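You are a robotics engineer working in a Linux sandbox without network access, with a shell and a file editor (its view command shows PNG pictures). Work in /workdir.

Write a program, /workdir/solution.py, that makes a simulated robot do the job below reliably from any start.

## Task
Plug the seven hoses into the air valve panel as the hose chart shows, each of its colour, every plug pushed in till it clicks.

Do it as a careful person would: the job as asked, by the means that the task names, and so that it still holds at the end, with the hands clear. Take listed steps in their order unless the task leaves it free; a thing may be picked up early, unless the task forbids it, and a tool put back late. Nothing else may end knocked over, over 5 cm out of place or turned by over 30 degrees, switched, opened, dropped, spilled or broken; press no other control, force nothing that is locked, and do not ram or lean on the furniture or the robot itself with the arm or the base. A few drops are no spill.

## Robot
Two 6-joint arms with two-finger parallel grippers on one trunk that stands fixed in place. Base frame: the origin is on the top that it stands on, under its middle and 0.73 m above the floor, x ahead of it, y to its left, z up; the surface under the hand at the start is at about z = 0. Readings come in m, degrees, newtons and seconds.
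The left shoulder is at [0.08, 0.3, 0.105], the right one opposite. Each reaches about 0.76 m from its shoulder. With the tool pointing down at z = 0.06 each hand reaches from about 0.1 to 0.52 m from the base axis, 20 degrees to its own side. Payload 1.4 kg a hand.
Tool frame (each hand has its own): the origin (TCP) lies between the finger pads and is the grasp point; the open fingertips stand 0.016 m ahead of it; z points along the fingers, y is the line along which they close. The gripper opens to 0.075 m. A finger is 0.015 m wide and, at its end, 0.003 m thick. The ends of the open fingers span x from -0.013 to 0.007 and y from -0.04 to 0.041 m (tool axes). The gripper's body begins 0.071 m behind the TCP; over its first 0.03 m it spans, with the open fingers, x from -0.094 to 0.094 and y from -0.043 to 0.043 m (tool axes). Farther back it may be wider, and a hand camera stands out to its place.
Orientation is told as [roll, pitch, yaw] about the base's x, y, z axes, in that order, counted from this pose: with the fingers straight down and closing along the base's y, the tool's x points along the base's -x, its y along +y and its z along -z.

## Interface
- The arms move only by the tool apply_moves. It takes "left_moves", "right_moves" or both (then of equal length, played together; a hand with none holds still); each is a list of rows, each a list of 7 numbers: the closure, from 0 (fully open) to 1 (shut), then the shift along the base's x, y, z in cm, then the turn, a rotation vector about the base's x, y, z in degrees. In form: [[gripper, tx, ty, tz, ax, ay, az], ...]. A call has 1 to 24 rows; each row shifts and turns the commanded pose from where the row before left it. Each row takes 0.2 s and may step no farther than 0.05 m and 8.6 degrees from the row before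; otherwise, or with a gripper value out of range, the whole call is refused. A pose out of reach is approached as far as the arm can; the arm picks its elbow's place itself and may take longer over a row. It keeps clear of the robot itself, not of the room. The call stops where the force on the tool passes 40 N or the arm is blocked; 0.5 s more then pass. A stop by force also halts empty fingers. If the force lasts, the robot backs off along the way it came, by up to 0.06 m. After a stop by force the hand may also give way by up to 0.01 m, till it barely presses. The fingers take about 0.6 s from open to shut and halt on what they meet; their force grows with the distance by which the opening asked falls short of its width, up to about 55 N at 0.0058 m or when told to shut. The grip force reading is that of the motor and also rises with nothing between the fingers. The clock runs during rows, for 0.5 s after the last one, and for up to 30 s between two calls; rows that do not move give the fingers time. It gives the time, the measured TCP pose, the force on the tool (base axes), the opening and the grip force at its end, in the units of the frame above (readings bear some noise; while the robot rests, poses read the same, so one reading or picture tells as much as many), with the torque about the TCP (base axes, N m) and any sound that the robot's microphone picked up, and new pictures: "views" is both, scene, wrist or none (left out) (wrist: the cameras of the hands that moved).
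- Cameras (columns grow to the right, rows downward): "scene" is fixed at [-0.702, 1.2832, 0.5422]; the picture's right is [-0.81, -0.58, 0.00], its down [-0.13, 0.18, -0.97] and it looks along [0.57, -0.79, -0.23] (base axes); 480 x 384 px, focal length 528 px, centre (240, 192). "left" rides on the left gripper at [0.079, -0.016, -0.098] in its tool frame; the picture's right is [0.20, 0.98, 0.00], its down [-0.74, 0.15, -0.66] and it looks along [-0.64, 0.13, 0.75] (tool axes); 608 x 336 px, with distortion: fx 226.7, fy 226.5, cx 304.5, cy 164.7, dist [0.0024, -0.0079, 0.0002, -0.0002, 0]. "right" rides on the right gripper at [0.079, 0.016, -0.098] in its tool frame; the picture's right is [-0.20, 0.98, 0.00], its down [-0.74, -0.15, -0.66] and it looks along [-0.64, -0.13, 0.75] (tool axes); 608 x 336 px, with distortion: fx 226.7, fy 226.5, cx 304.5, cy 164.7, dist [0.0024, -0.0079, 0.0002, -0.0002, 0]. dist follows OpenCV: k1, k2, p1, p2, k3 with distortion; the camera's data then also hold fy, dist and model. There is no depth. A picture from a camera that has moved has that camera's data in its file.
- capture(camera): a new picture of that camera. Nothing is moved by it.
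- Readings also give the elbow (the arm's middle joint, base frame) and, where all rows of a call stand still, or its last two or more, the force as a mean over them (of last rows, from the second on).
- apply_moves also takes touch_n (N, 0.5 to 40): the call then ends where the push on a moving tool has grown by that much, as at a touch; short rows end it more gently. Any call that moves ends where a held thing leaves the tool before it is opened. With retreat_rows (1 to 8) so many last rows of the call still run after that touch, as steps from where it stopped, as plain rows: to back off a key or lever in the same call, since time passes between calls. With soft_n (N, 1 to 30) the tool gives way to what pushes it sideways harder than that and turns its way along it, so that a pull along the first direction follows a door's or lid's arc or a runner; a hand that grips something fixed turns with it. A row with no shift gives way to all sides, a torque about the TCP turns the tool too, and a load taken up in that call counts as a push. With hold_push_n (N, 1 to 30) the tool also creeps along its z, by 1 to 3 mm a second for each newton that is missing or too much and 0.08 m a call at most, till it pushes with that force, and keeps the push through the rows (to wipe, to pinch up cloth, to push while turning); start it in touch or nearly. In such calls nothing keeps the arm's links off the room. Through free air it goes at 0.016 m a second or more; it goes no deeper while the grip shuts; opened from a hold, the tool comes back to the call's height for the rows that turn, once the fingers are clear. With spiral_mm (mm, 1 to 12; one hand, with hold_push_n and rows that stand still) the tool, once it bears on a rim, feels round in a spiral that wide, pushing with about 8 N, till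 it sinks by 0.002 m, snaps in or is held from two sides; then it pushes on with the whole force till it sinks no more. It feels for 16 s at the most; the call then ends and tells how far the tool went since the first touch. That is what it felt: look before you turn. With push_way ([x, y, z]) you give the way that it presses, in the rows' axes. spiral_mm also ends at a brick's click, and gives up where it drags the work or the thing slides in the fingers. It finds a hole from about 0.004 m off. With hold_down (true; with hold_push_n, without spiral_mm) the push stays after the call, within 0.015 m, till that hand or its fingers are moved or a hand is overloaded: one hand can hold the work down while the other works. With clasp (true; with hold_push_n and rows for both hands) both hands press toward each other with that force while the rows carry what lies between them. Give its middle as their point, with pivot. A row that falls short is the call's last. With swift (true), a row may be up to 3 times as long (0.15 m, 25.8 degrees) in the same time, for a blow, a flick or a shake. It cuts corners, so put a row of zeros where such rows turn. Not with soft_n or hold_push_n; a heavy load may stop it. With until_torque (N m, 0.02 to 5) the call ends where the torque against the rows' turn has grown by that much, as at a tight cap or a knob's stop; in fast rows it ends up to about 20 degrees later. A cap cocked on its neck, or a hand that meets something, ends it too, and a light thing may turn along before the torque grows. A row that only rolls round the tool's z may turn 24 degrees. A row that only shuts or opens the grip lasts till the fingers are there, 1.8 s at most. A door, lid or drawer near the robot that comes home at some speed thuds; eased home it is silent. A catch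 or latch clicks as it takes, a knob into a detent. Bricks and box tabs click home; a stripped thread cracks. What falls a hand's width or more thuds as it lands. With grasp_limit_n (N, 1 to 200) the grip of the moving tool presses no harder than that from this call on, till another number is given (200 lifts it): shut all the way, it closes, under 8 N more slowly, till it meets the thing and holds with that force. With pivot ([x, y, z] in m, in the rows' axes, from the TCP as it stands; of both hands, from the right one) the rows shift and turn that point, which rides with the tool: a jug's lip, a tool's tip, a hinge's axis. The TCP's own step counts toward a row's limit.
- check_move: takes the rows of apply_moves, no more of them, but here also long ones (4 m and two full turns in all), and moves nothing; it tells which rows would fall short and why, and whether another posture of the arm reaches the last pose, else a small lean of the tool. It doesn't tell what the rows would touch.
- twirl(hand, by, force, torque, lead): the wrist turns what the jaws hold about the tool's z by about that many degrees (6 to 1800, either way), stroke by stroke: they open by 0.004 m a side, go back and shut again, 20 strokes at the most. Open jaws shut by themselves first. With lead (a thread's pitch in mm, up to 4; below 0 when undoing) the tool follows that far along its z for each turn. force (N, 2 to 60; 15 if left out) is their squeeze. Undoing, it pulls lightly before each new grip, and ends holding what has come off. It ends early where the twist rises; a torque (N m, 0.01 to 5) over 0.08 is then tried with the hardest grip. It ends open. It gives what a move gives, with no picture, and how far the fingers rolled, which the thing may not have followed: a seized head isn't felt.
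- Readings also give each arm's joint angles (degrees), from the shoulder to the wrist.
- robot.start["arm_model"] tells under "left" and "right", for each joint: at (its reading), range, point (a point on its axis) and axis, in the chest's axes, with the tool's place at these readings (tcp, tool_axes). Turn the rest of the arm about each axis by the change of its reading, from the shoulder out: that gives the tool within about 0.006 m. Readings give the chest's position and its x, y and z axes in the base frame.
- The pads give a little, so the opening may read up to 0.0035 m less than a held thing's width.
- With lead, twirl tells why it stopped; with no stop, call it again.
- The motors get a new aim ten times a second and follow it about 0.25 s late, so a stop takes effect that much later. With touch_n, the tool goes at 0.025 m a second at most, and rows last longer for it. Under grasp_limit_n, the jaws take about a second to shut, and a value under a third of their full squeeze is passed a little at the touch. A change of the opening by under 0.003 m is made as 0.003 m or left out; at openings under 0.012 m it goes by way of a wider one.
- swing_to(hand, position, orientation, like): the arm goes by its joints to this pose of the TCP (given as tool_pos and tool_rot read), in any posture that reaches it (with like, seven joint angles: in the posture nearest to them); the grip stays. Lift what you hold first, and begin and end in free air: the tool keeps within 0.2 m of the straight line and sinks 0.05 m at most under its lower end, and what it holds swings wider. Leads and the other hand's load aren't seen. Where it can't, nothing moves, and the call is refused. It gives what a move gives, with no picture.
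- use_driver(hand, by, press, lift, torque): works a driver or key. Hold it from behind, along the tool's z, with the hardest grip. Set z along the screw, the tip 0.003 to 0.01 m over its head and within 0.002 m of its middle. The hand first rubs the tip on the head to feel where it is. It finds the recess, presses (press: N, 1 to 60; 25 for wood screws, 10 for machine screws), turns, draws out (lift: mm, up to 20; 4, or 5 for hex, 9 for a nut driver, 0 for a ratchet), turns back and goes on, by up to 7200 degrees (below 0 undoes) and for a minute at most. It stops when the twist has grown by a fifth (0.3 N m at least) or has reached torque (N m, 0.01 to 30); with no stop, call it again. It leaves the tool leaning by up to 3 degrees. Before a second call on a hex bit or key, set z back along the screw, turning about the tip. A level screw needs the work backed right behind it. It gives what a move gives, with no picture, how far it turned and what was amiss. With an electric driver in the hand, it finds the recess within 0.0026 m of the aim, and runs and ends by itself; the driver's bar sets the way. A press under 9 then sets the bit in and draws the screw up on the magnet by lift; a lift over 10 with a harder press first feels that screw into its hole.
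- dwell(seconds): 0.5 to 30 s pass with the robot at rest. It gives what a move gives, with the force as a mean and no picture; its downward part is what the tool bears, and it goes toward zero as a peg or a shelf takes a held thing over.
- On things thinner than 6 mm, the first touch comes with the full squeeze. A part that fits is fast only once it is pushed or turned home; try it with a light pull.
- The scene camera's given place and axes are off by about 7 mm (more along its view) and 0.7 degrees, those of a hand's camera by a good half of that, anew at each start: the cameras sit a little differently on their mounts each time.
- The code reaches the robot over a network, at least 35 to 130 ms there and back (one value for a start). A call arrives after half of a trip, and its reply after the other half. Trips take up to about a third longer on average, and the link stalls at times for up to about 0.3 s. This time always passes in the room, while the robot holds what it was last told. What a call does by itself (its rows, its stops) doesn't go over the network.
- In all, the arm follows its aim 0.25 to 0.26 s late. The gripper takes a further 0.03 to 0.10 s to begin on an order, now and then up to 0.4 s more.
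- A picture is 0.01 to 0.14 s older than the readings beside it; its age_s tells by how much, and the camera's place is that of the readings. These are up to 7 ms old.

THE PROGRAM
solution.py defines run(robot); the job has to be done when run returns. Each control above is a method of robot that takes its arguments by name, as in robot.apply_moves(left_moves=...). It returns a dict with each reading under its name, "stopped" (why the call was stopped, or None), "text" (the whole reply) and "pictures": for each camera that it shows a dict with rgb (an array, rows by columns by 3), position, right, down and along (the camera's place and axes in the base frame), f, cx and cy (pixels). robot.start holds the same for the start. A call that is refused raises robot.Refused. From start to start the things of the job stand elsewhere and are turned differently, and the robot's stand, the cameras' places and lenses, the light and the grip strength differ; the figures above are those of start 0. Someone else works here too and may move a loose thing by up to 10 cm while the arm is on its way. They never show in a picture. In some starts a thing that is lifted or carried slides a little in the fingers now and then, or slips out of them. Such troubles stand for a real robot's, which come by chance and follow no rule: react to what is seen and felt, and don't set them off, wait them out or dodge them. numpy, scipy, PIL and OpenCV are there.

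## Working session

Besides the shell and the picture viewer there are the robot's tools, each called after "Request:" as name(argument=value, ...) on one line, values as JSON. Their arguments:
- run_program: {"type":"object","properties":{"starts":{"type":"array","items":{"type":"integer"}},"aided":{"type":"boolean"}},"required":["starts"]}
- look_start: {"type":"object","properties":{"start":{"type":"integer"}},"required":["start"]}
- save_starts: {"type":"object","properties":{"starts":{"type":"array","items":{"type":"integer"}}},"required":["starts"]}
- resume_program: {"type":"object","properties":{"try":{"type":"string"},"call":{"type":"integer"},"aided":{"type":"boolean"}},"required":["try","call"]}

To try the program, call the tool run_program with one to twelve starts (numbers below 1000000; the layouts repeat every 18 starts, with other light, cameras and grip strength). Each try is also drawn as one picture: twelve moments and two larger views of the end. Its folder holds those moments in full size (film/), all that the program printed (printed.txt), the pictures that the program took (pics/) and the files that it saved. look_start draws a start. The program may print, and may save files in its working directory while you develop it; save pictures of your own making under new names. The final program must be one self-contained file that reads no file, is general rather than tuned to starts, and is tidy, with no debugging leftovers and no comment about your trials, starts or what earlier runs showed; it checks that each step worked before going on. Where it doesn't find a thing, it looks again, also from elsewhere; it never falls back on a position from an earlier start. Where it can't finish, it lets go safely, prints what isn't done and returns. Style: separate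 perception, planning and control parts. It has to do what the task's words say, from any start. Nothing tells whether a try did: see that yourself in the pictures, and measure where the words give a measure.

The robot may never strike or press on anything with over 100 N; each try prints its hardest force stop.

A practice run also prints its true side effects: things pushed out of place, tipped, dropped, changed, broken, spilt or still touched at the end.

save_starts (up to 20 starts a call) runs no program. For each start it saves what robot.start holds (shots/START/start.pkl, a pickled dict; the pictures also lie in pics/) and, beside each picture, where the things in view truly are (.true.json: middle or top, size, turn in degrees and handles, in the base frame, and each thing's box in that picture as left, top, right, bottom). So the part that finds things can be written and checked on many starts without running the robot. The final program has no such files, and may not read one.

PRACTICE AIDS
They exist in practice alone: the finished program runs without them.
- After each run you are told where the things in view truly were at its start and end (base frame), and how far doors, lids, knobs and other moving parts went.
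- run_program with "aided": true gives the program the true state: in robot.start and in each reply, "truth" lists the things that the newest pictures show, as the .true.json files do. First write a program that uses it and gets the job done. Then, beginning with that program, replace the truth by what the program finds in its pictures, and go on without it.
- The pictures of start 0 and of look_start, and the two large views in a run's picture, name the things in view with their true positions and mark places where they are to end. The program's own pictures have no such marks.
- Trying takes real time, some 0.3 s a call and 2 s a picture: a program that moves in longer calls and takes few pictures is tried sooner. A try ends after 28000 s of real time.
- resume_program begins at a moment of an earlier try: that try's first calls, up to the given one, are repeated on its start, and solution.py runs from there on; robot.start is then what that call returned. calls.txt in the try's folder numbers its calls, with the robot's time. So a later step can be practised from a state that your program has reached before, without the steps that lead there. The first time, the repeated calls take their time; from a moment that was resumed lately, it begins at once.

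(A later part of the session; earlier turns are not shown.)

```bash
cd /workdir && python3 dev/att.py 038 73 74 75 76 77 | grep "FAIL\|replan" | cut -c1-200; grep -c "pop" runs/038_start*/dev.txt | tr '\n' ' '; grep -B6 -A3 "heard: pop" runs/038_start82/dev.txt | grep -v "look moved" | cut -c1-170 | tail -42
```

```text
 143 t 239 r11-13 1 l z 6 tilt 90 phi 160 lean 21 side  5 c  6.4 gap -1 FAIL take: red plug is no longer where it
 443 t 682 y7-8 2 r z 7 tilt 89 phi 170 lean  9 side  2 c  4.9 gap 38 |170 W25>70 170 84 N70>70 85 84 N70>70 82 80 FAIL plug_in: plug could not be brought upri
 771 t1228 b3-6 2 l z10 tilt 75 phi 160 lean  9 side  7 c  4.6 gap 21 |161 W25>70 161 85 W70>70 85 83 W70>70 84 83 FAIL plug_in: plug could not be brought upri
  48 t 102 r12-14 2 l z13 tilt 68 phi  10 lean 21 side 17 c  3.2 gap 13 |10 N40>80 10 FAIL stand_up: plug did not turn between the 
  70 t 140 r12-14 2 r z27 tilt 49 phi   0 lean 44 side 14 c  7.2 gap  4 FAIL take: red plug has moved
  83 t 169 r12-14 1 l z25 tilt 53 phi 140 lean  4 side  2 c 11.5 gap -1 FAIL take: fingers did not close on the p
 139 t 287 r12-14 2 l z19 tilt 52 phi  20 lean 26 side 17 c  4.1 gap 16 FAIL take: fingers did not close on the p
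 305 t 524 r11-13 2 l z 9 tilt 78 phi 160 lean  8 side  2 c  3.9 gap 29 |161 W14>60 161 FAIL run: left arm was held up
 559 t 928 y7-8 2 r z 7 tilt 91 phi 170 lean 11 side  4 c  5.5 gap 40 |171 W25>70 171 FAIL stand_up: plug did not turn between the 
 378 t 595 y7-8 2 r z11 tilt 89 phi 170 lean 13 side  9 c  7.4 gap 22 FAIL take: yellow plug keeps moving away
 404 t 640 y7-8 2 r z 7 tilt 89 phi 160 lean 19 side  1 c  7.0 gap 17 FAIL take: yellow plug keeps moving away
 432 t 690 y7-8 2 r z 7 tilt 86 phi  20 lean 16 side  2 c  7.4 gap  9 FAIL take: fingers did not close on the p
 717 t1150 b1-4 2 l z19 tilt 50 phi 170 lean 32 side 10 c  4.0 gap 30 |171 W25>80 171 FAIL run: left arm was held up
 753 t1229 b1-4 2 l z14 tilt109 phi  10 lean 35 side 19 c  9.3 gap  2 |8 N55>70 8 ? 81 I4 ? 75. ? 73.. ? 73 ? 73. ? 70....... ? 73. ? 71... ? 71 ? 71. ? 71........ ? 71 70 FAIL insert: plug did not go
 154 t 260 r12-14 U l from 1 phi 70 lean 20 FAIL unplug: fingers did not close on the p
 162 t 274 r12-14 U l from 1 phi 70 lean 20 FAIL unplug: fingers did not close on the p
 176 t 294 r12-14 2 r z42 tilt 78 phi -20 lean 32 side  5 c  9.6 gap  6 |-27 FAIL plug_in: plug could not be brought upri
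 223 t 389 r12-14 2 r z18 tilt 52 phi  20 lean 44 side 35 c  4.4 gap 23 FAIL run: right arm was held up
 284 t 488 r12-14 U r from 6 phi 70 lean 20 I14 ? 70. 56.......... ? 50 replan N70>70 50 65 I14 ? 67. 69.............. 73. 65.............. 65. 69...... 61 OK
 569 t 862 r11-13 2 l z14 tilt 65 phi  10 lean 15 side  2 c  2.5 gap 27 |5 N40>90 5 FAIL stand_up: plug did not turn between the 
 600 t 915 r11-13 2 l z11 tilt 73 phi   0 lean 18 side  4 c  4.0 gap 11 |-0 W25>90 -0 FAIL stand_up: plug did not turn between the 
 174 t 324 r11-13  FAIL plug_in: ed plug can be reached
 174 t 324 r11-13  FAIL run: left arm was held up
 175 t 328 r11-13  FAIL plug_in: ed plug can be reached
 175 t 328 r11-13  FAIL run: left arm was held up
 176 t 331 r11-13  FAIL plug_in: ed plug can be reached
 176 t 331 r11-13  FAIL run: left arm was held up
 183 t 344 r11-13  FAIL plug_in: ed plug can be reached
 380 t 676 y7-8 1 r z 6 tilt 90 phi 170 lean 10 side  0 c  6.2 gap -1 |171 W25>80 171 65 I7 ? 64. ? 47 47 replan W25>90 47 ? 99 W55>80 ? 99 95 I7 92. 92..... OK
 461 t 817 y7-8 2 l z11 tilt 73 phi  10 lean 10 side  6 c  4.7 gap 11 |8 N40>90 8 FAIL run: left arm was held up
 481 t 863 y7-8  FAIL plug_in: other plug of the hose in sock
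 481 t 863 y7-8 U l from 7 phi 70 lean 20 I7 58 replan W70>80 60 69 I7 71. 73.. OK
 527 t 942 y7-8 2 l z 7 tilt 88 phi 170 lean 12 side  9 c  5.8 gap  8 |170 W25>80 170 77 I8 ? 43 replan N55>80 44 ? 83 I8 81.. ? 81.. OK
 691 t1222 b1-4  FAIL plug_in: other plug of the hose in sock
runs/038_start72/dev.txt:6 runs/038_start73/dev.txt:1 runs/038_start74/dev.txt:2 runs/038_start75/dev.txt:2 runs/038_start76/dev.txt:3 runs/038_start77/dev.txt:4 runs/038_start78/dev.txt:6 runs/038_start79/dev.txt:1 runs/038_start80/dev.txt:1 runs/038_start81/dev.txt:5 runs/038_start82/dev.txt:3 runs/038_start85/dev.txt:1 [99]   press -> (0.014, 20) tip [ -5.3  -0.6 -21. ] tilt [-1.8 -0.1] F [-1.1 -2.1 24.2] w 11.6 (6.0s)
[100]   press -> (0.013, 0) tip [ -1.1   0.9 -14.1] tilt [-0.7  0.3] F [-1.6 -0.3  3.3] w 11.6 (3.2s)
[102]  insert -> True (56.4s)
[102] plug_in ==== (Hose(colour='red', sockets=(12, 14)), 5, 0) sim 182 real 448 pics 25
[102]  unplug right from 5 | p[ 3.1  0.  17.5] phi 70 along -7.5 | tool [ 377. -147.   69.] h 110 lean 20
[103]   travel -> right [ 381. -155.  108.] h 110 lean 20 F [-4.2 -1.2 -1.8] (5.0s)
[111]    > heard: pop
[111]   draw_out -> True (4.3s)
[112]  unplug -> p[ 3.6 -0.  18.5] phi 70 along -8.6 w 12.0 (31.2s)
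[112]  insert 14 [ 460. -287.   70.] h 90 lean 20 land None curl 135
--
[126]    > heard: snap
[126]   press -> (0.014, 20) tip [ -0.6  -1.1 -14.1] tilt [-0.4 -0.1] F [0.7 0.1 3.5] w 12.0 (6.2s)
[127]   press -> (0.013, 0) tip [ -0.1  -0.9 -13.1] tilt [ 0.3 -0. ] F [ 3.8 -0.1  3.8] w 12.0 (2.5s)
[129]  insert -> True (62.1s)
[129] plug_in ==== (Hose(colour='red', sockets=(11, 13)), None, 0) sim 215 real 543 pics 30
[129]  take right red [591. -65.   7.] ax[-2.9 -9.6  0. ] sc 0.99 | p[11.3  0.   8.6] phi -10 along -11.0 | tool [589. -54.  16.] h 73 lean 31 o 30 ol -1 cost 6.0 gap -1 
[130]     > heard: pop
[130]   travel -> right [589. -54.  61.] h 73 lean 31 F [-3.3 -2.5 -1.6] (11.9s)
[131]   find_again -> True red [595. -65.   7.] ax[-2.8 -9.6 -0.1] sc 0.99 drop 0.0 err [  5.3  -3.  -45.3]  (1.7s)
[133]   STOP stopped in row 6 (right hand): the force on the tool changed by as muc
--
[728]   find_again -> True blue [ 290. -230.   27.] ax[ 5.6  2.4 -7.9] sc 0.74 drop 0.0 err [ -1.4 -38.3 -46.2] | truth d[-9. -9. 25.] tilt 1 (est 38) (1.6s)
[731]   find_again -> True blue [ 301. -235.   26.] ax[ 2.2  4.8 -8.5] sc 0.74 drop 0.0 err [ 18.1  -9.4 -48.3] | truth d[-19.  -5.  25.] tilt 2 (est 32) (1.7s)
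[731]   TROUBLE take the blue plug has moved
[733] plug_in ==== (Hose(colour='blue', sockets=(1, 4)), 1, 3) sim 1208 real 2948 pics 163
[733]  unplug right from 1 | p[ 1.8  0.  17.9] phi 80 along -7.5 | tool [ 282. -238.   70.] h 90 lean 10
[734]   travel -> right [ 282. -243.  109.] h 90 lean 10 F [-0.2 -0.6  0.8] (7.3s)
[740]    > heard: pop
[740]   draw_out -> True (6.7s)
[741]  unplug -> p[ 1.9 -0.  17.2] phi 80 along -6.8 w 12.3 (37.7s)
[741]  insert 1 [ 282. -238.   69.] h 90 lean 10 land [ 230. -207.   10.] curl 150
```

```bash
cd /workdir && grep -n "def fit_held_plug" -B62 -A75 src/d_plug.py | cut -d- -f2- | cut -c1-135; cat dev/t33.py | head -30
```

```text
    tint[covered(view, plug, [(BODY_FLAT + 0.002, z) for z in (BODY_HALF + 0.001, CONE_END)])] = 0
    offsets = offsets[view.shows(places) & (view.sample(tint, places) > 0.6)]
    if (np.linalg.norm(offsets, axis=1) < 0.0065).sum() < 5:
        return None
    spreads, axes = np.linalg.eigh(np.cov(offsets[:, :2].T))
    across = np.r_[axes[:, 0], 0.0]
    return across * math.copysign(1.0, across @ offsets.mean(0)) if spreads[0] < HOSE_RADIUS ** 2 else None


def slid_to(view, held, miss):
    """The held plug, moved along the camera's line of sight until miss(plug) is zero."""
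    step = MM * unit(held.apply(UP * BODY_HALF) - view.pose.p)
    return held.shifted(step * miss(held) / (miss(held) - miss(held.shifted(step))))


def off_pads(held):
    """How far the plug's axis passes from the middle of the pads."""
    return held.local(PAD)[1]


def tilt_evidence(view, colour, held):
    """How well the rear rim, the cone's end and the stem's tip are seen where this pose puts them."""
    near = math.copysign(1.0, held.local(view.pose.p)[1])

    def rises(radius, places):
        points = held.apply(grid((-0.0013, 0.0, 0.0013), [near * radius], places))
        light = [np.log(view.sample(view.grey, points + way * 0.0008 * held.R[:, 2]) + 5) for way in (-1, 1)]
        return np.tanh((light[1] - light[0]).reshape(3, -1).mean(0) / 0.2)

    face = np.abs(rises(BODY_FLAT, np.arange(-0.009, 0.004, 0.001))).max()
    return (rises(RIM_RADIUS, [-BODY_HALF])[0] - 0.8 * face + 0.3 * abs(rises(CONE_RADII[1], [CONE_END])[0])
            + 0.4 * abs(rises(STEM_RADIUS, [STEM_END - STEM_BEVEL])[0]))


def best_hold(view, colour, expected, angles):
    """The hold at one of these angles whose outline suits the view best: its score, itself and its coloured share.

    Dark pixels, as in the shade of the fingers, count little against it.
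    """
    tint, best = np.minimum(1, view.colours[COLOURS.index(colour)] / 0.6), (-np.inf, None, 0.0)
    unlike = (1 - tint) * (0.25 + 0.75 * np.clip((view.grey - 40) / 60, 0.25, 1))
    for angle, aside, along in grid(angles, (-3, 0, 3), np.arange(-8, 9, 2)):
        guess = swivelled(expected, angle) @ Pose(np.array([0.0, aside, along]) * MM, np.eye(3))
        body = covered(view, guess, BODY_RINGS, CONE_RINGS)
        hits, misses = tint[body].sum(), unlike[body].sum()
        stem = tint[covered(view, guess, BODY_RINGS, CONE_RINGS, STEM_RINGS)].sum() - hits
        score = hits - 2 * misses - 1.5 * stem - 8 * (along / 3) ** 2 - 50 * (aside / 3) ** 2
        best = max(best, (score, guess, hits / (hits + misses + 20)), key=lambda option: option[0])
    return best


def points_back(view, colour, expected):
    """Whether the held plug's stem points away from the camera's side of the hand instead of along the fingers."""
    back, ahead = (best_hold(view.of(colour), colour, expected, np.radians(np.arange(*span, 7)))[0]
                   for span in ((150, 200), (46, 112)))
    return back > ahead + 45


def is_upright(held, leeway=0.0):
    return UPRIGHT[0] - leeway < hold_angle(held) < UPRIGHT[1] + leeway


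423:def fit_held_plug(view, colour, expected, miss):
    """The plug between the fingers, from a view posed in the tool frame, and whether it was seen clearly.

    One view does not tell how far away the plug is; miss(plug) is zero where that is right. The angle
    can only be measured on a plug that is near upright. Returns None for the plug if it is not there.
    """
    view, best = view.of(colour), (-np.inf, None, 0.0)
    if not is_upright(expected, 0.15):
        _, held, share = best_hold(view, colour, expected, [hold_angle(expected)])
        return held if share > 0.6 else None, False
    for angle, along in grid(np.arange(-0.6, 0.61, 0.1), np.arange(-8, 9) * MM):
        guess = swivelled(expected, hold_angle(expected) + angle) @ Pose(UP * along, np.eye(3))
        hits, misses = coverage(view, colour, guess)
        score = hits - 1.5 * misses - 25 * (abs(angle) > 0.05) - 100 * abs(angle) - 8 * (along / 0.003) ** 2
        if score > best[0]:
            best = (score, guess, hits / (hits + misses + 20))
    _, held, share = best
    if share < 0.6:
        return None, False
    if not is_upright(held):
        return held, False
    held, _ = fit_plug([view], colour, held, (0.0005, 0.002, 0.002, 0.01, 0.01, 0.03), (4, 3, 2))
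    edge = held.apply([0.0, math.copysign(BODY_FLAT, held.local(view.pose.p)[1]), BODY_RINGS[1][1]])
    turns = grid([0], hold_angle(held) - np.radians(np.arange(42, 114, 0.85)), [0])
    tilts = [Pose(edge + R @ (held.p - edge), R @ held.R) for R in map(turn, turns)]
    tilts = [slid_to(view, tilt, miss) for tilt in tilts]
    scores = [tilt_evidence(view, colour, tilt) - ((hold_angle(tilt) - hold_angle(expected)) / 0.6) ** 2
              for tilt in tilts]
    held = tilts[np.argmax(scores)]
    for _ in range(2):
        held, share = fit_plug([view], colour, held, (0.0006, 0.0005, 0.001, 0.03, 0.015, 0.1), (2,),
                               (body_marks, rim_marks, stem_marks))
        held = slid_to(view, held, miss)
    return held, bool(max(scores) > 0.5 and share > 0.62)
# overlays of held views: t33.py RUN:call ...
exec(open('/workdir/dev/t32.py').read())
ims=[]
for arg in sys.argv[1:]:
    run,want=arg.split(':'); run=run.replace('_','_start')
    for n,side,v,colour,exp,tool,truth,w in loadall(f'/workdir/runs/{run}/held.pkl'):
        if n==int(want):
            v=revive(v); h,c=fit_held_plug(v,colour,exp,off_pads)
            marks=[(plugpts(v,exp)[::2],(0,255,0))]+([(plugpts(v,h),(255,255,255))] if h else [])
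            im=zoom(v,np.array([0,0,0.012]),(36,58),4,marks,flip=False)
            cv2.putText(im,'%s %s e%.0f t%s'%(arg[4:],side[0],D(hold_angle(exp)),round(true_phi(tool,truth,colour) or 0)),(3,14),0,0.5,(255,255,255),1)
            cv2.putText(im,'none' if h is None else '%.0f al %.1f %s w%.1f'%(D(hold_angle(h)),hold_place(h)*1000,c,w*1000),(3,30),0,0.5,(255,255,255),1); ims.append(im)
while len(ims)%6: ims.append(ims[0]*0)
cv2.imwrite('/workdir/v/a.png',np.vstack([np.hstack(ims[k:k+6]) for k in range(0,len(ims),6)]))
```

```bash
cd /workdir && for d in runs/038_start*; do grep -h "measure_held ->\|UNCLEAR" $d/dev.txt | awk -v s=${d##*start} '/UNCLEAR/{u="?";next} /truth/{match($0,/tilt [0-9]+ \(est [0-9]+/); split(substr($0,RSTART,RLENGTH),a," "); dd=a[2]-a[4]; match($0,/phi [-0-9]+ along [-0-9.]+/); if (dd>9||dd<-9) print s,$1,u,substr($0,RSTART,RLENGTH),"true",a[2],"est",a[4]} {u=""}'; done | head -60; grep -c "measure_held ->" runs/038_start7[5-7]/dev.txt
```

```text
73 [21]  phi 10 along -11.8 true 90 est 65
73 [29]  phi 66 along -11.6 true 90 est 13
73 [33]  phi 66 along -11.5 true 90 est 0
73 [38]  phi 68 along -10.0 true 90 est 2
73 [63]  phi -12 along -7.8 true 90 est 64
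73 [72]  phi 50 along -9.1 true 90 est 10
73 [74]  phi 50 along -8.1 true 90 est 21
73 [81]  phi 63 along -8.1 true 90 est 15
73 [83]  phi 65 along -8.9 true 90 est 1
73 [86]  phi 63 along -10.6 true 90 est 0
73 [108]  phi 65 along -5.3 true 90 est 5
73 [112]  phi 67 along -5.3 true 90 est 4
73 [512]  phi 37 along -9.9 true 19 est 30
73 [514]  phi 37 along -9.9 true 25 est 35
76 [46]  phi 170 along -13.0 true 75 est 65
76 [55]  phi 74 along -9.2 true 52 est 5
76 [300]  phi 56 along -7.0 true 3 est 15
76 [349]  phi 50 along -6.4 true 3 est 20
76 [545]  phi 87 along -10.8 true 0 est 17
76 [583]  phi 5 along -8.6 true 0 est 51
76 [615]  phi -0 along -8.9 true 0 est 65
76 [642]  phi 8 along -8.6 true 0 est 51
76 [653] ? phi 113 along -11.0 true 0 est 21
77 [95]  phi -19 along -10.5 true 0 est 77
77 [204]  phi 171 along -9.2 true 0 est 65
77 [213]  phi 90 along -11.3 true 0 est 11
77 [408] ? phi 47 along -9.3 true 2 est 20
77 [411]  phi 47 along -7.3 true 18 est 2
77 [414]  phi 47 along -8.3 true 46 est 64
77 [551] ? phi 43 along -17.4 true 2 est 34
77 [553]  phi 44 along -7.4 true 1 est 36
78 [524]  phi 1 along -8.4 true 55 est 65
79 [96]  phi 41 along -7.3 true 0 est 36
79 [160]  phi 160 along -11.8 true 1 est 65
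80 [400]  phi 49 along -12.2 true 28 est 9
80 [402]  phi 49 along -12.2 true 38 est 19
80 [542] ? phi 22 along -11.5 true 14 est 35
runs/038_start75/dev.txt:70
runs/038_start76/dev.txt:58
runs/038_start77/dev.txt:66
```

```bash
cd /workdir && python3 dev/t33.py 038_76:300 038_76:349 038_77:408 038_77:551 038_80:400 038_72:158 038_77:403 038_77:549 038_77:495 038_73:72 038_75:787 038_79:412 2>&1 | tail -3; grep "measure_held ->" runs/038_start72/dev.txt | awk -F'[][]' '$2>=142 && $2<=165' | cut -c1-100;  grep "measure_held ->" runs/038_start77/dev.txt | awk -F'[][]' '($2>=395 && $2<=412)||($2>=485 && $2<=500)||($2>=545 && $2<=552)' | cut -c1-120
```

```text
[157]   measure_held -> p[ 8.8 -0.1 20.3] phi 50 along -12.9 w 11.7  
[159]   measure_held -> p[ 8.8 -0.1 20.3] phi 50 along -12.9 w 11.7  
[399]   measure_held -> p[ 4.7 -0.5 19.3] phi 65 along -9.7 w 11.7 | truth d[-1.  0.  2.] tilt 13 (est 13) 
[403]   measure_held -> p[ 4.8 -0.4 19.4] phi 64 along -9.8 w 11.7 | truth d[-2.  2.  0.] tilt 1 (est 1) 
[408]    measure_held -> p[ 4.2  0.1 19.8] phi 47 along -9.3 w 11.7 | truth d[-1.  1.  1.] tilt 2 (est 20) 
[411]   measure_held -> p[ 2.8  0.2 18.3] phi 47 along -7.3 w 11.7 | truth d[-1.  0. -3.] tilt 18 (est 2) 
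[497]   measure_held -> p[ 5.   0.3 17.7] phi 58 along -8.5 w 11.9 | truth d[-2.  0. -0.] tilt 9 (est 12) 
[499]   measure_held -> p[ 4.5  0.3 17.5] phi 60 along -8.0 w 11.9 | truth d[-1.  1. -0.] tilt 16 (est 18) 
[549]   measure_held -> p[ 3.3  0.5 22.6] phi 77 along -12.4 w 11.7 | truth d[-1.  2.  2.] tilt 2 (est 3) 
[551]   measure_held -> p[13.3  0.6 22.3] phi 43 along -17.4 w 11.7 | truth d[10.  6.  4.] tilt 2 (est 34) 
```

View /workdir/v/a.png

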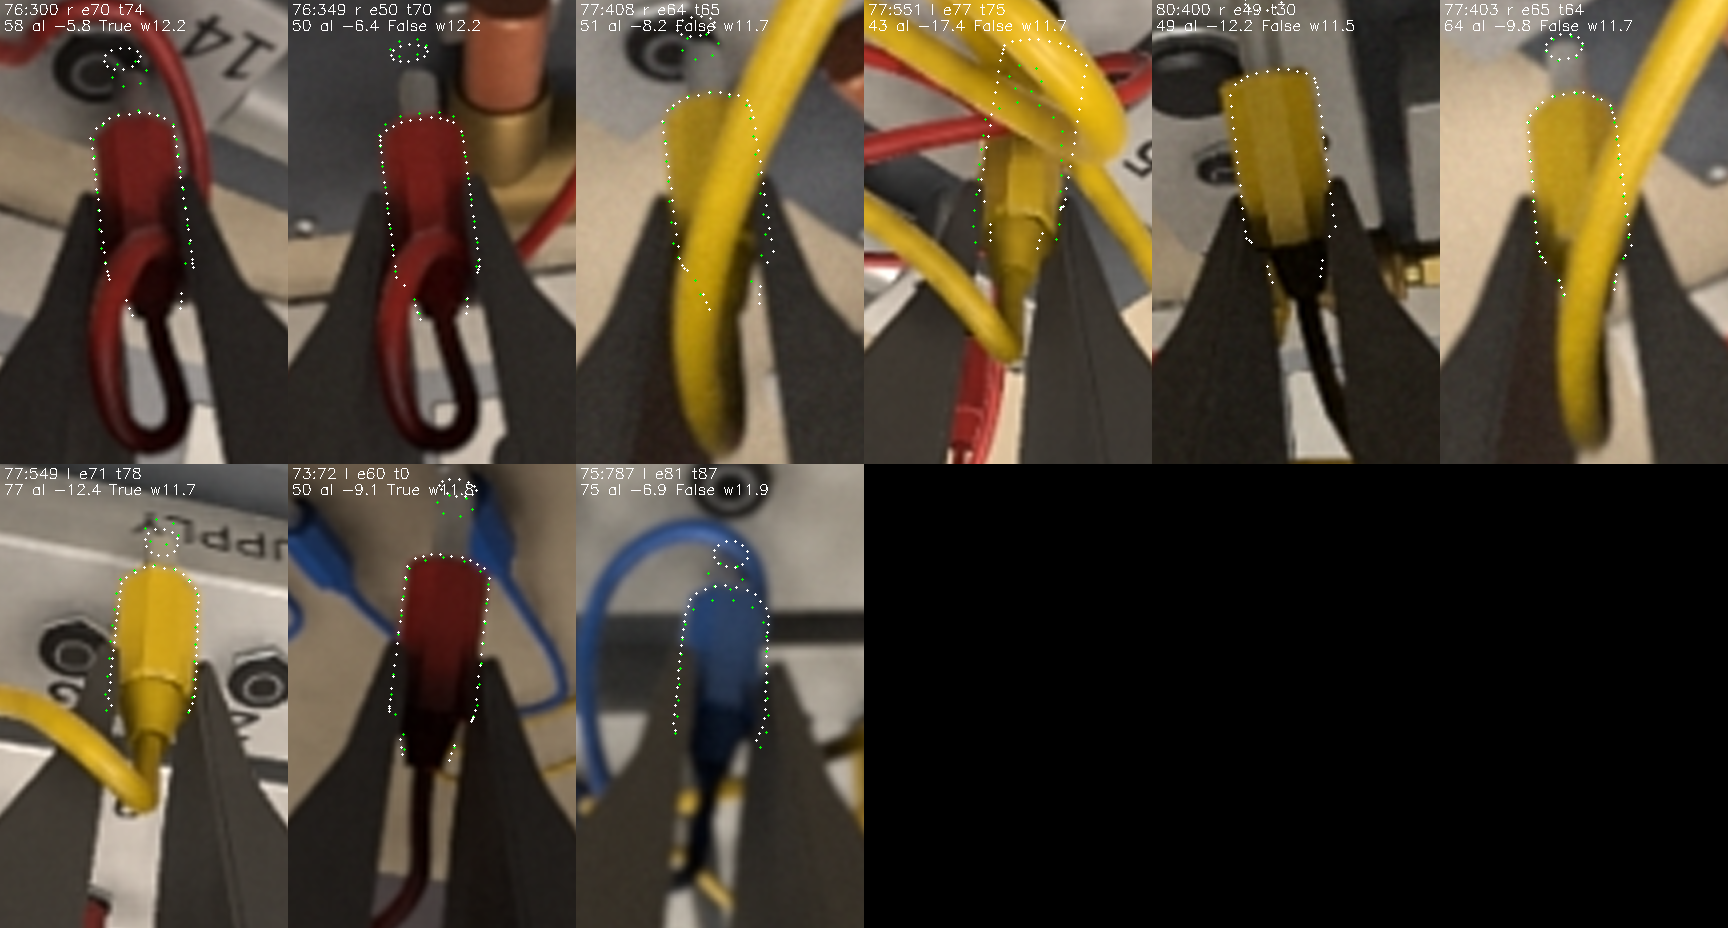

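```bash
cd /workdir && cat runs/03[68]_*/dev.txt | grep "find_again ->" | sed 's/.*drop //' | awk '$1!="0.0"{h[int($1+100.5)-100]++} END{for(k=-15;k<=20;k++) if(h[k]) printf "%d:%d ",k,h[k]; print ""}'; cat dev/ed.py; grep -n "def refind_plug" -A40 src/d_plug.py | cut -d- -f2- | cut -c1-130
```

```text
-11:2 -10:1 -9:2 -8:1 -7:1 -6:2 -5:1 -4:1 -3:1 -2:6 -1:13 0:41 1:72 2:28 3:16 4:11 5:7 6:6 7:2 8:10 9:4 10:1 11:1 12:1 13:2 14:1 15:3 18:1 
def sub(p,*pairs):
    s=open(p).read()
    for a,b in zip(pairs[::2],pairs[1::2]):
        assert s.count(a)==1,(p,a,s.count(a)); s=s.replace(a,b)
    open(p,'w').write(s)
def between(p,a,b,new):
    s=open(p).read(); i=s.index(a); j=s.index(b,i) if b else len(s); open(p,'w').write(s[:i]+new+s[j:])
A,B,C,Dd,E_,F,G,H,I=['/workdir/src/'+n+'.py' for n in 'a_model b_geometry c_track d_plug e_world f_plan g_arm h_hand i_job'.split()]
240:def refind_plug(view, plug):
    """The plug near where it was and at about the same height, from one view; or None."""
    view, offsets = view.of(plug.colour), np.arange(-0.026, 0.027, 0.002)
    normal = UP if plug.lies_flat else (view.pose.p - plug.pose.p) * (1, 1, 11)
    centres = plug_pose(plug.pose.p, normal).apply(grid(offsets, offsets, [0.0]))
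    centres = centres[view.shows(centres)]
    centres = centres[plug_coloured(view, plug.colour, centres)]
    level = np.sqrt(1 - (UP @ plug_pose(plug.pose.p, plug.axis).R) ** 2 + 1e-9)
    spread = np.r_[(0.0005 if plug.lies_flat else 0.001) + 0.003 * level, 0.15, 0.02 if plug.lies_flat else 0.1, 0.4]
    tips = grid(*[(-0.25, 0.0, 0.25)] * 2, [0.0]) * (not plug.lies_flat)
    turned = np.vstack([tips + turn(UP * yaw) @ plug.axis for yaw in (-0.4, -0.2, 0.0, 0.2, 0.4)])
    for axes, least in [(plug.axis[None], 0.8)] * (not plug.lies_flat) + [(np.unique(unit(turned), axis=0), 0.0)]:
        found = [other for other in pick_plugs([view], plug.colour, centres, axes, spread) if other.score > least]
        if found:
            near = min(found, key=lambda other: np.linalg.norm(other.pose.p - plug.pose.p))
            ray = near.pose.p - view.pose.p
            return replace(near, pose=near.pose.shifted(ray * ((plug.pose.p - near.pose.p) @ normal) / (ray @ normal)))
    return None


def joined(view, colour, a, b):
    """Whether one unbroken patch of this colour reaches from one point to the other."""
    ends = np.array([a, b])
    mask = cv2.dilate((view.colours[COLOURS.index(colour)] > 0.3).astype(np.uint8), np.ones((3, 3), np.uint8))
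    pixels = np.rint(view.project(ends)).astype(int)
    if (pixels < 0).any() or (pixels >= view.size).any():
        return False
    first, second = cv2.connectedComponents(mask)[1][pixels[:, 1], pixels[:, 0]]
    return bool(first == second > 0)


def trace_hose(views, colour, guess):
    """The curve with the ends and the length of the guess that runs along the hose in all views."""
    t = np.linspace(0, 1, len(guess))[:, None]
    bumps = t ** np.array([2, 3, 4]) * (1 - t) ** np.array([4, 3, 2]) * (45, 64, 45)
    views, random = [view.of(colour) for view in views], np.random.default_rng(0)
    maps = [cv2.distanceTransform((view.colours[COLOURS.index(colour)] < 0.45).astype(np.uint8), cv2.DIST_L2, 3)
            for view in views]

    def length(curves):
        return np.linalg.norm(np.diff(curves, axis=-2), axis=-1).sum(-1)
```

```bash
cd /workdir && for x in "73 3" "74 7"; do set -- $x; echo "== $x"; awk -v s=$2 '/ insert [0-9]/{f=($3==s)} /plug_in ====/{f=0} f' runs/038_start$1/dev.txt | grep "insert\|press\|heard\|draw_out\|measure\|brush\|dip" | tail -12 | cut -c1-170; done; grep -h "press -> (0.013, 0)" runs/038_*/dev.txt | sed 's/.*tip \[//; s/\].*//' | awk '{h[int(-$3*2+0.5)]++} END{for(k=0;k<40;k++) if(h[k]) printf "%.1f:%d ",k/2,h[k]; print ""}'
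```

```text
== 73 3
[50]  insert -> True (94.3s)
[750]  insert 3 [284. -23.  74.] h -104 lean 2 land [226.  -7.  10.] curl 165
[754]   measure_held -> p[ 0.1 -0.6 21.4] phi 92 along -10.9 w 11.8 | truth d[-1. -1. -2.] tilt 1 (est 1) 
[758]    dip after 3 nudges from [ 5.9 -2.4  7.6] to [ 5.7 -1.5  1. ] tilt [-1.6  2.4] F [-2.   2.8  5. ]
[759]    see_pressed -> flex [-0.2 -0.5  0.4] rot [ 0.  -0.3  0.3] F [-2.   2.8  5. ] 
[759]    measure_held -> p[-0.5 -0.2 22.8] phi 90 along -12.3 w 11.8 | truth d[-0. -0. -0.] tilt 2 (est 4) 
[766]   dip after 4 nudges from [ 0.6 -0.7  5.2] to [-0.7  1.6 -1.1] tilt [-1.7  4. ] F [-1.   0.6  2. ]
[767]   dip after 0 nudges from [-0.7  1.6 -1.1] to [-0.6  1.6 -4.7] tilt [-1.8  4.4] F [-0.5  2.4  5.2]
[768]    > heard: snap
[768]   press -> (0.014, 20) tip [ -1.5   1.5 -15.8] tilt [-0.2  0.5] F [ 0.2 -2.2 24.8] w 11.8 (8.4s)
[769]   press -> (0.013, 0) tip [ -0.2   1.3 -12.5] tilt [-0.   0.2] F [-1.8  2.   3. ] w 11.8 (2.2s)
[771]  insert -> True (85.1s)
== 74 7
[537]   dip after 1 nudges from [0.6 0.6 4.6] to [-0.8  0.3 -0.9] tilt [2.4 0.7] F [-2.7 -0.4  3.7]
[538]   dip after 0 nudges from [-0.8  0.3 -0.9] to [-0.7  0.  -1.5] tilt [2.4 0.7] F [-2.2 -1.6  5.3]
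[543]   dip after 3 nudges from [1.5 1.3 4.8] to [ 0.7  1.  -1.1] tilt [2.5 0.8] F [-2.6 -1.9  4.1]
[544]   dip after 0 nudges from [ 0.7  1.  -1.1] to [ 0.6  1.  -1.5] tilt [1.9 0.4] F [-3.  -1.4  8.6]
[548]   dip after 2 nudges from [ 2.1 -0.   1.8] to [ 1.6 -0.4 -0.9] tilt [2.3 0.6] F [-1.7 -0.7  4. ]
[549]   dip after 0 nudges from [ 1.6 -0.4 -0.9] to [ 1.6 -0.6 -1.4] tilt [2.2 0.5] F [-2.3 -1.4  7.7]
[554]   dip after 3 nudges from [-0.5 -1.2  3.3] to [-3.1 -1.1 -3.6] tilt [1.2 0.3] F [-2.5 -2.3  2.6]
[555]   press -> (0.014, 20) tip [ -4.6  -1.5 -13.4] tilt [-0.4 -0.1] F [ 0.5  0.8 26.8] w 11.7 (6.4s)
[556]    > heard: snap
[556]   press -> (0.015, 27) tip [ -4.6  -1.7 -21.4] tilt [-1.  -0.5] F [ 0.8  2.3 30.4] w 11.7 (3.3s)
[557]   press -> (0.013, 0) tip [ -1.7  -1.1 -14.7] tilt [-0.2  0.1] F [-1.2  0.   1. ] w 11.7 (2.5s)
[559]  insert -> True (118.3s)
10.5:2 11.5:1 12.5:3 13.0:14 13.5:36 14.0:65 14.5:27 15.0:4 15.5:1 16.0:1 16.5:1 
```

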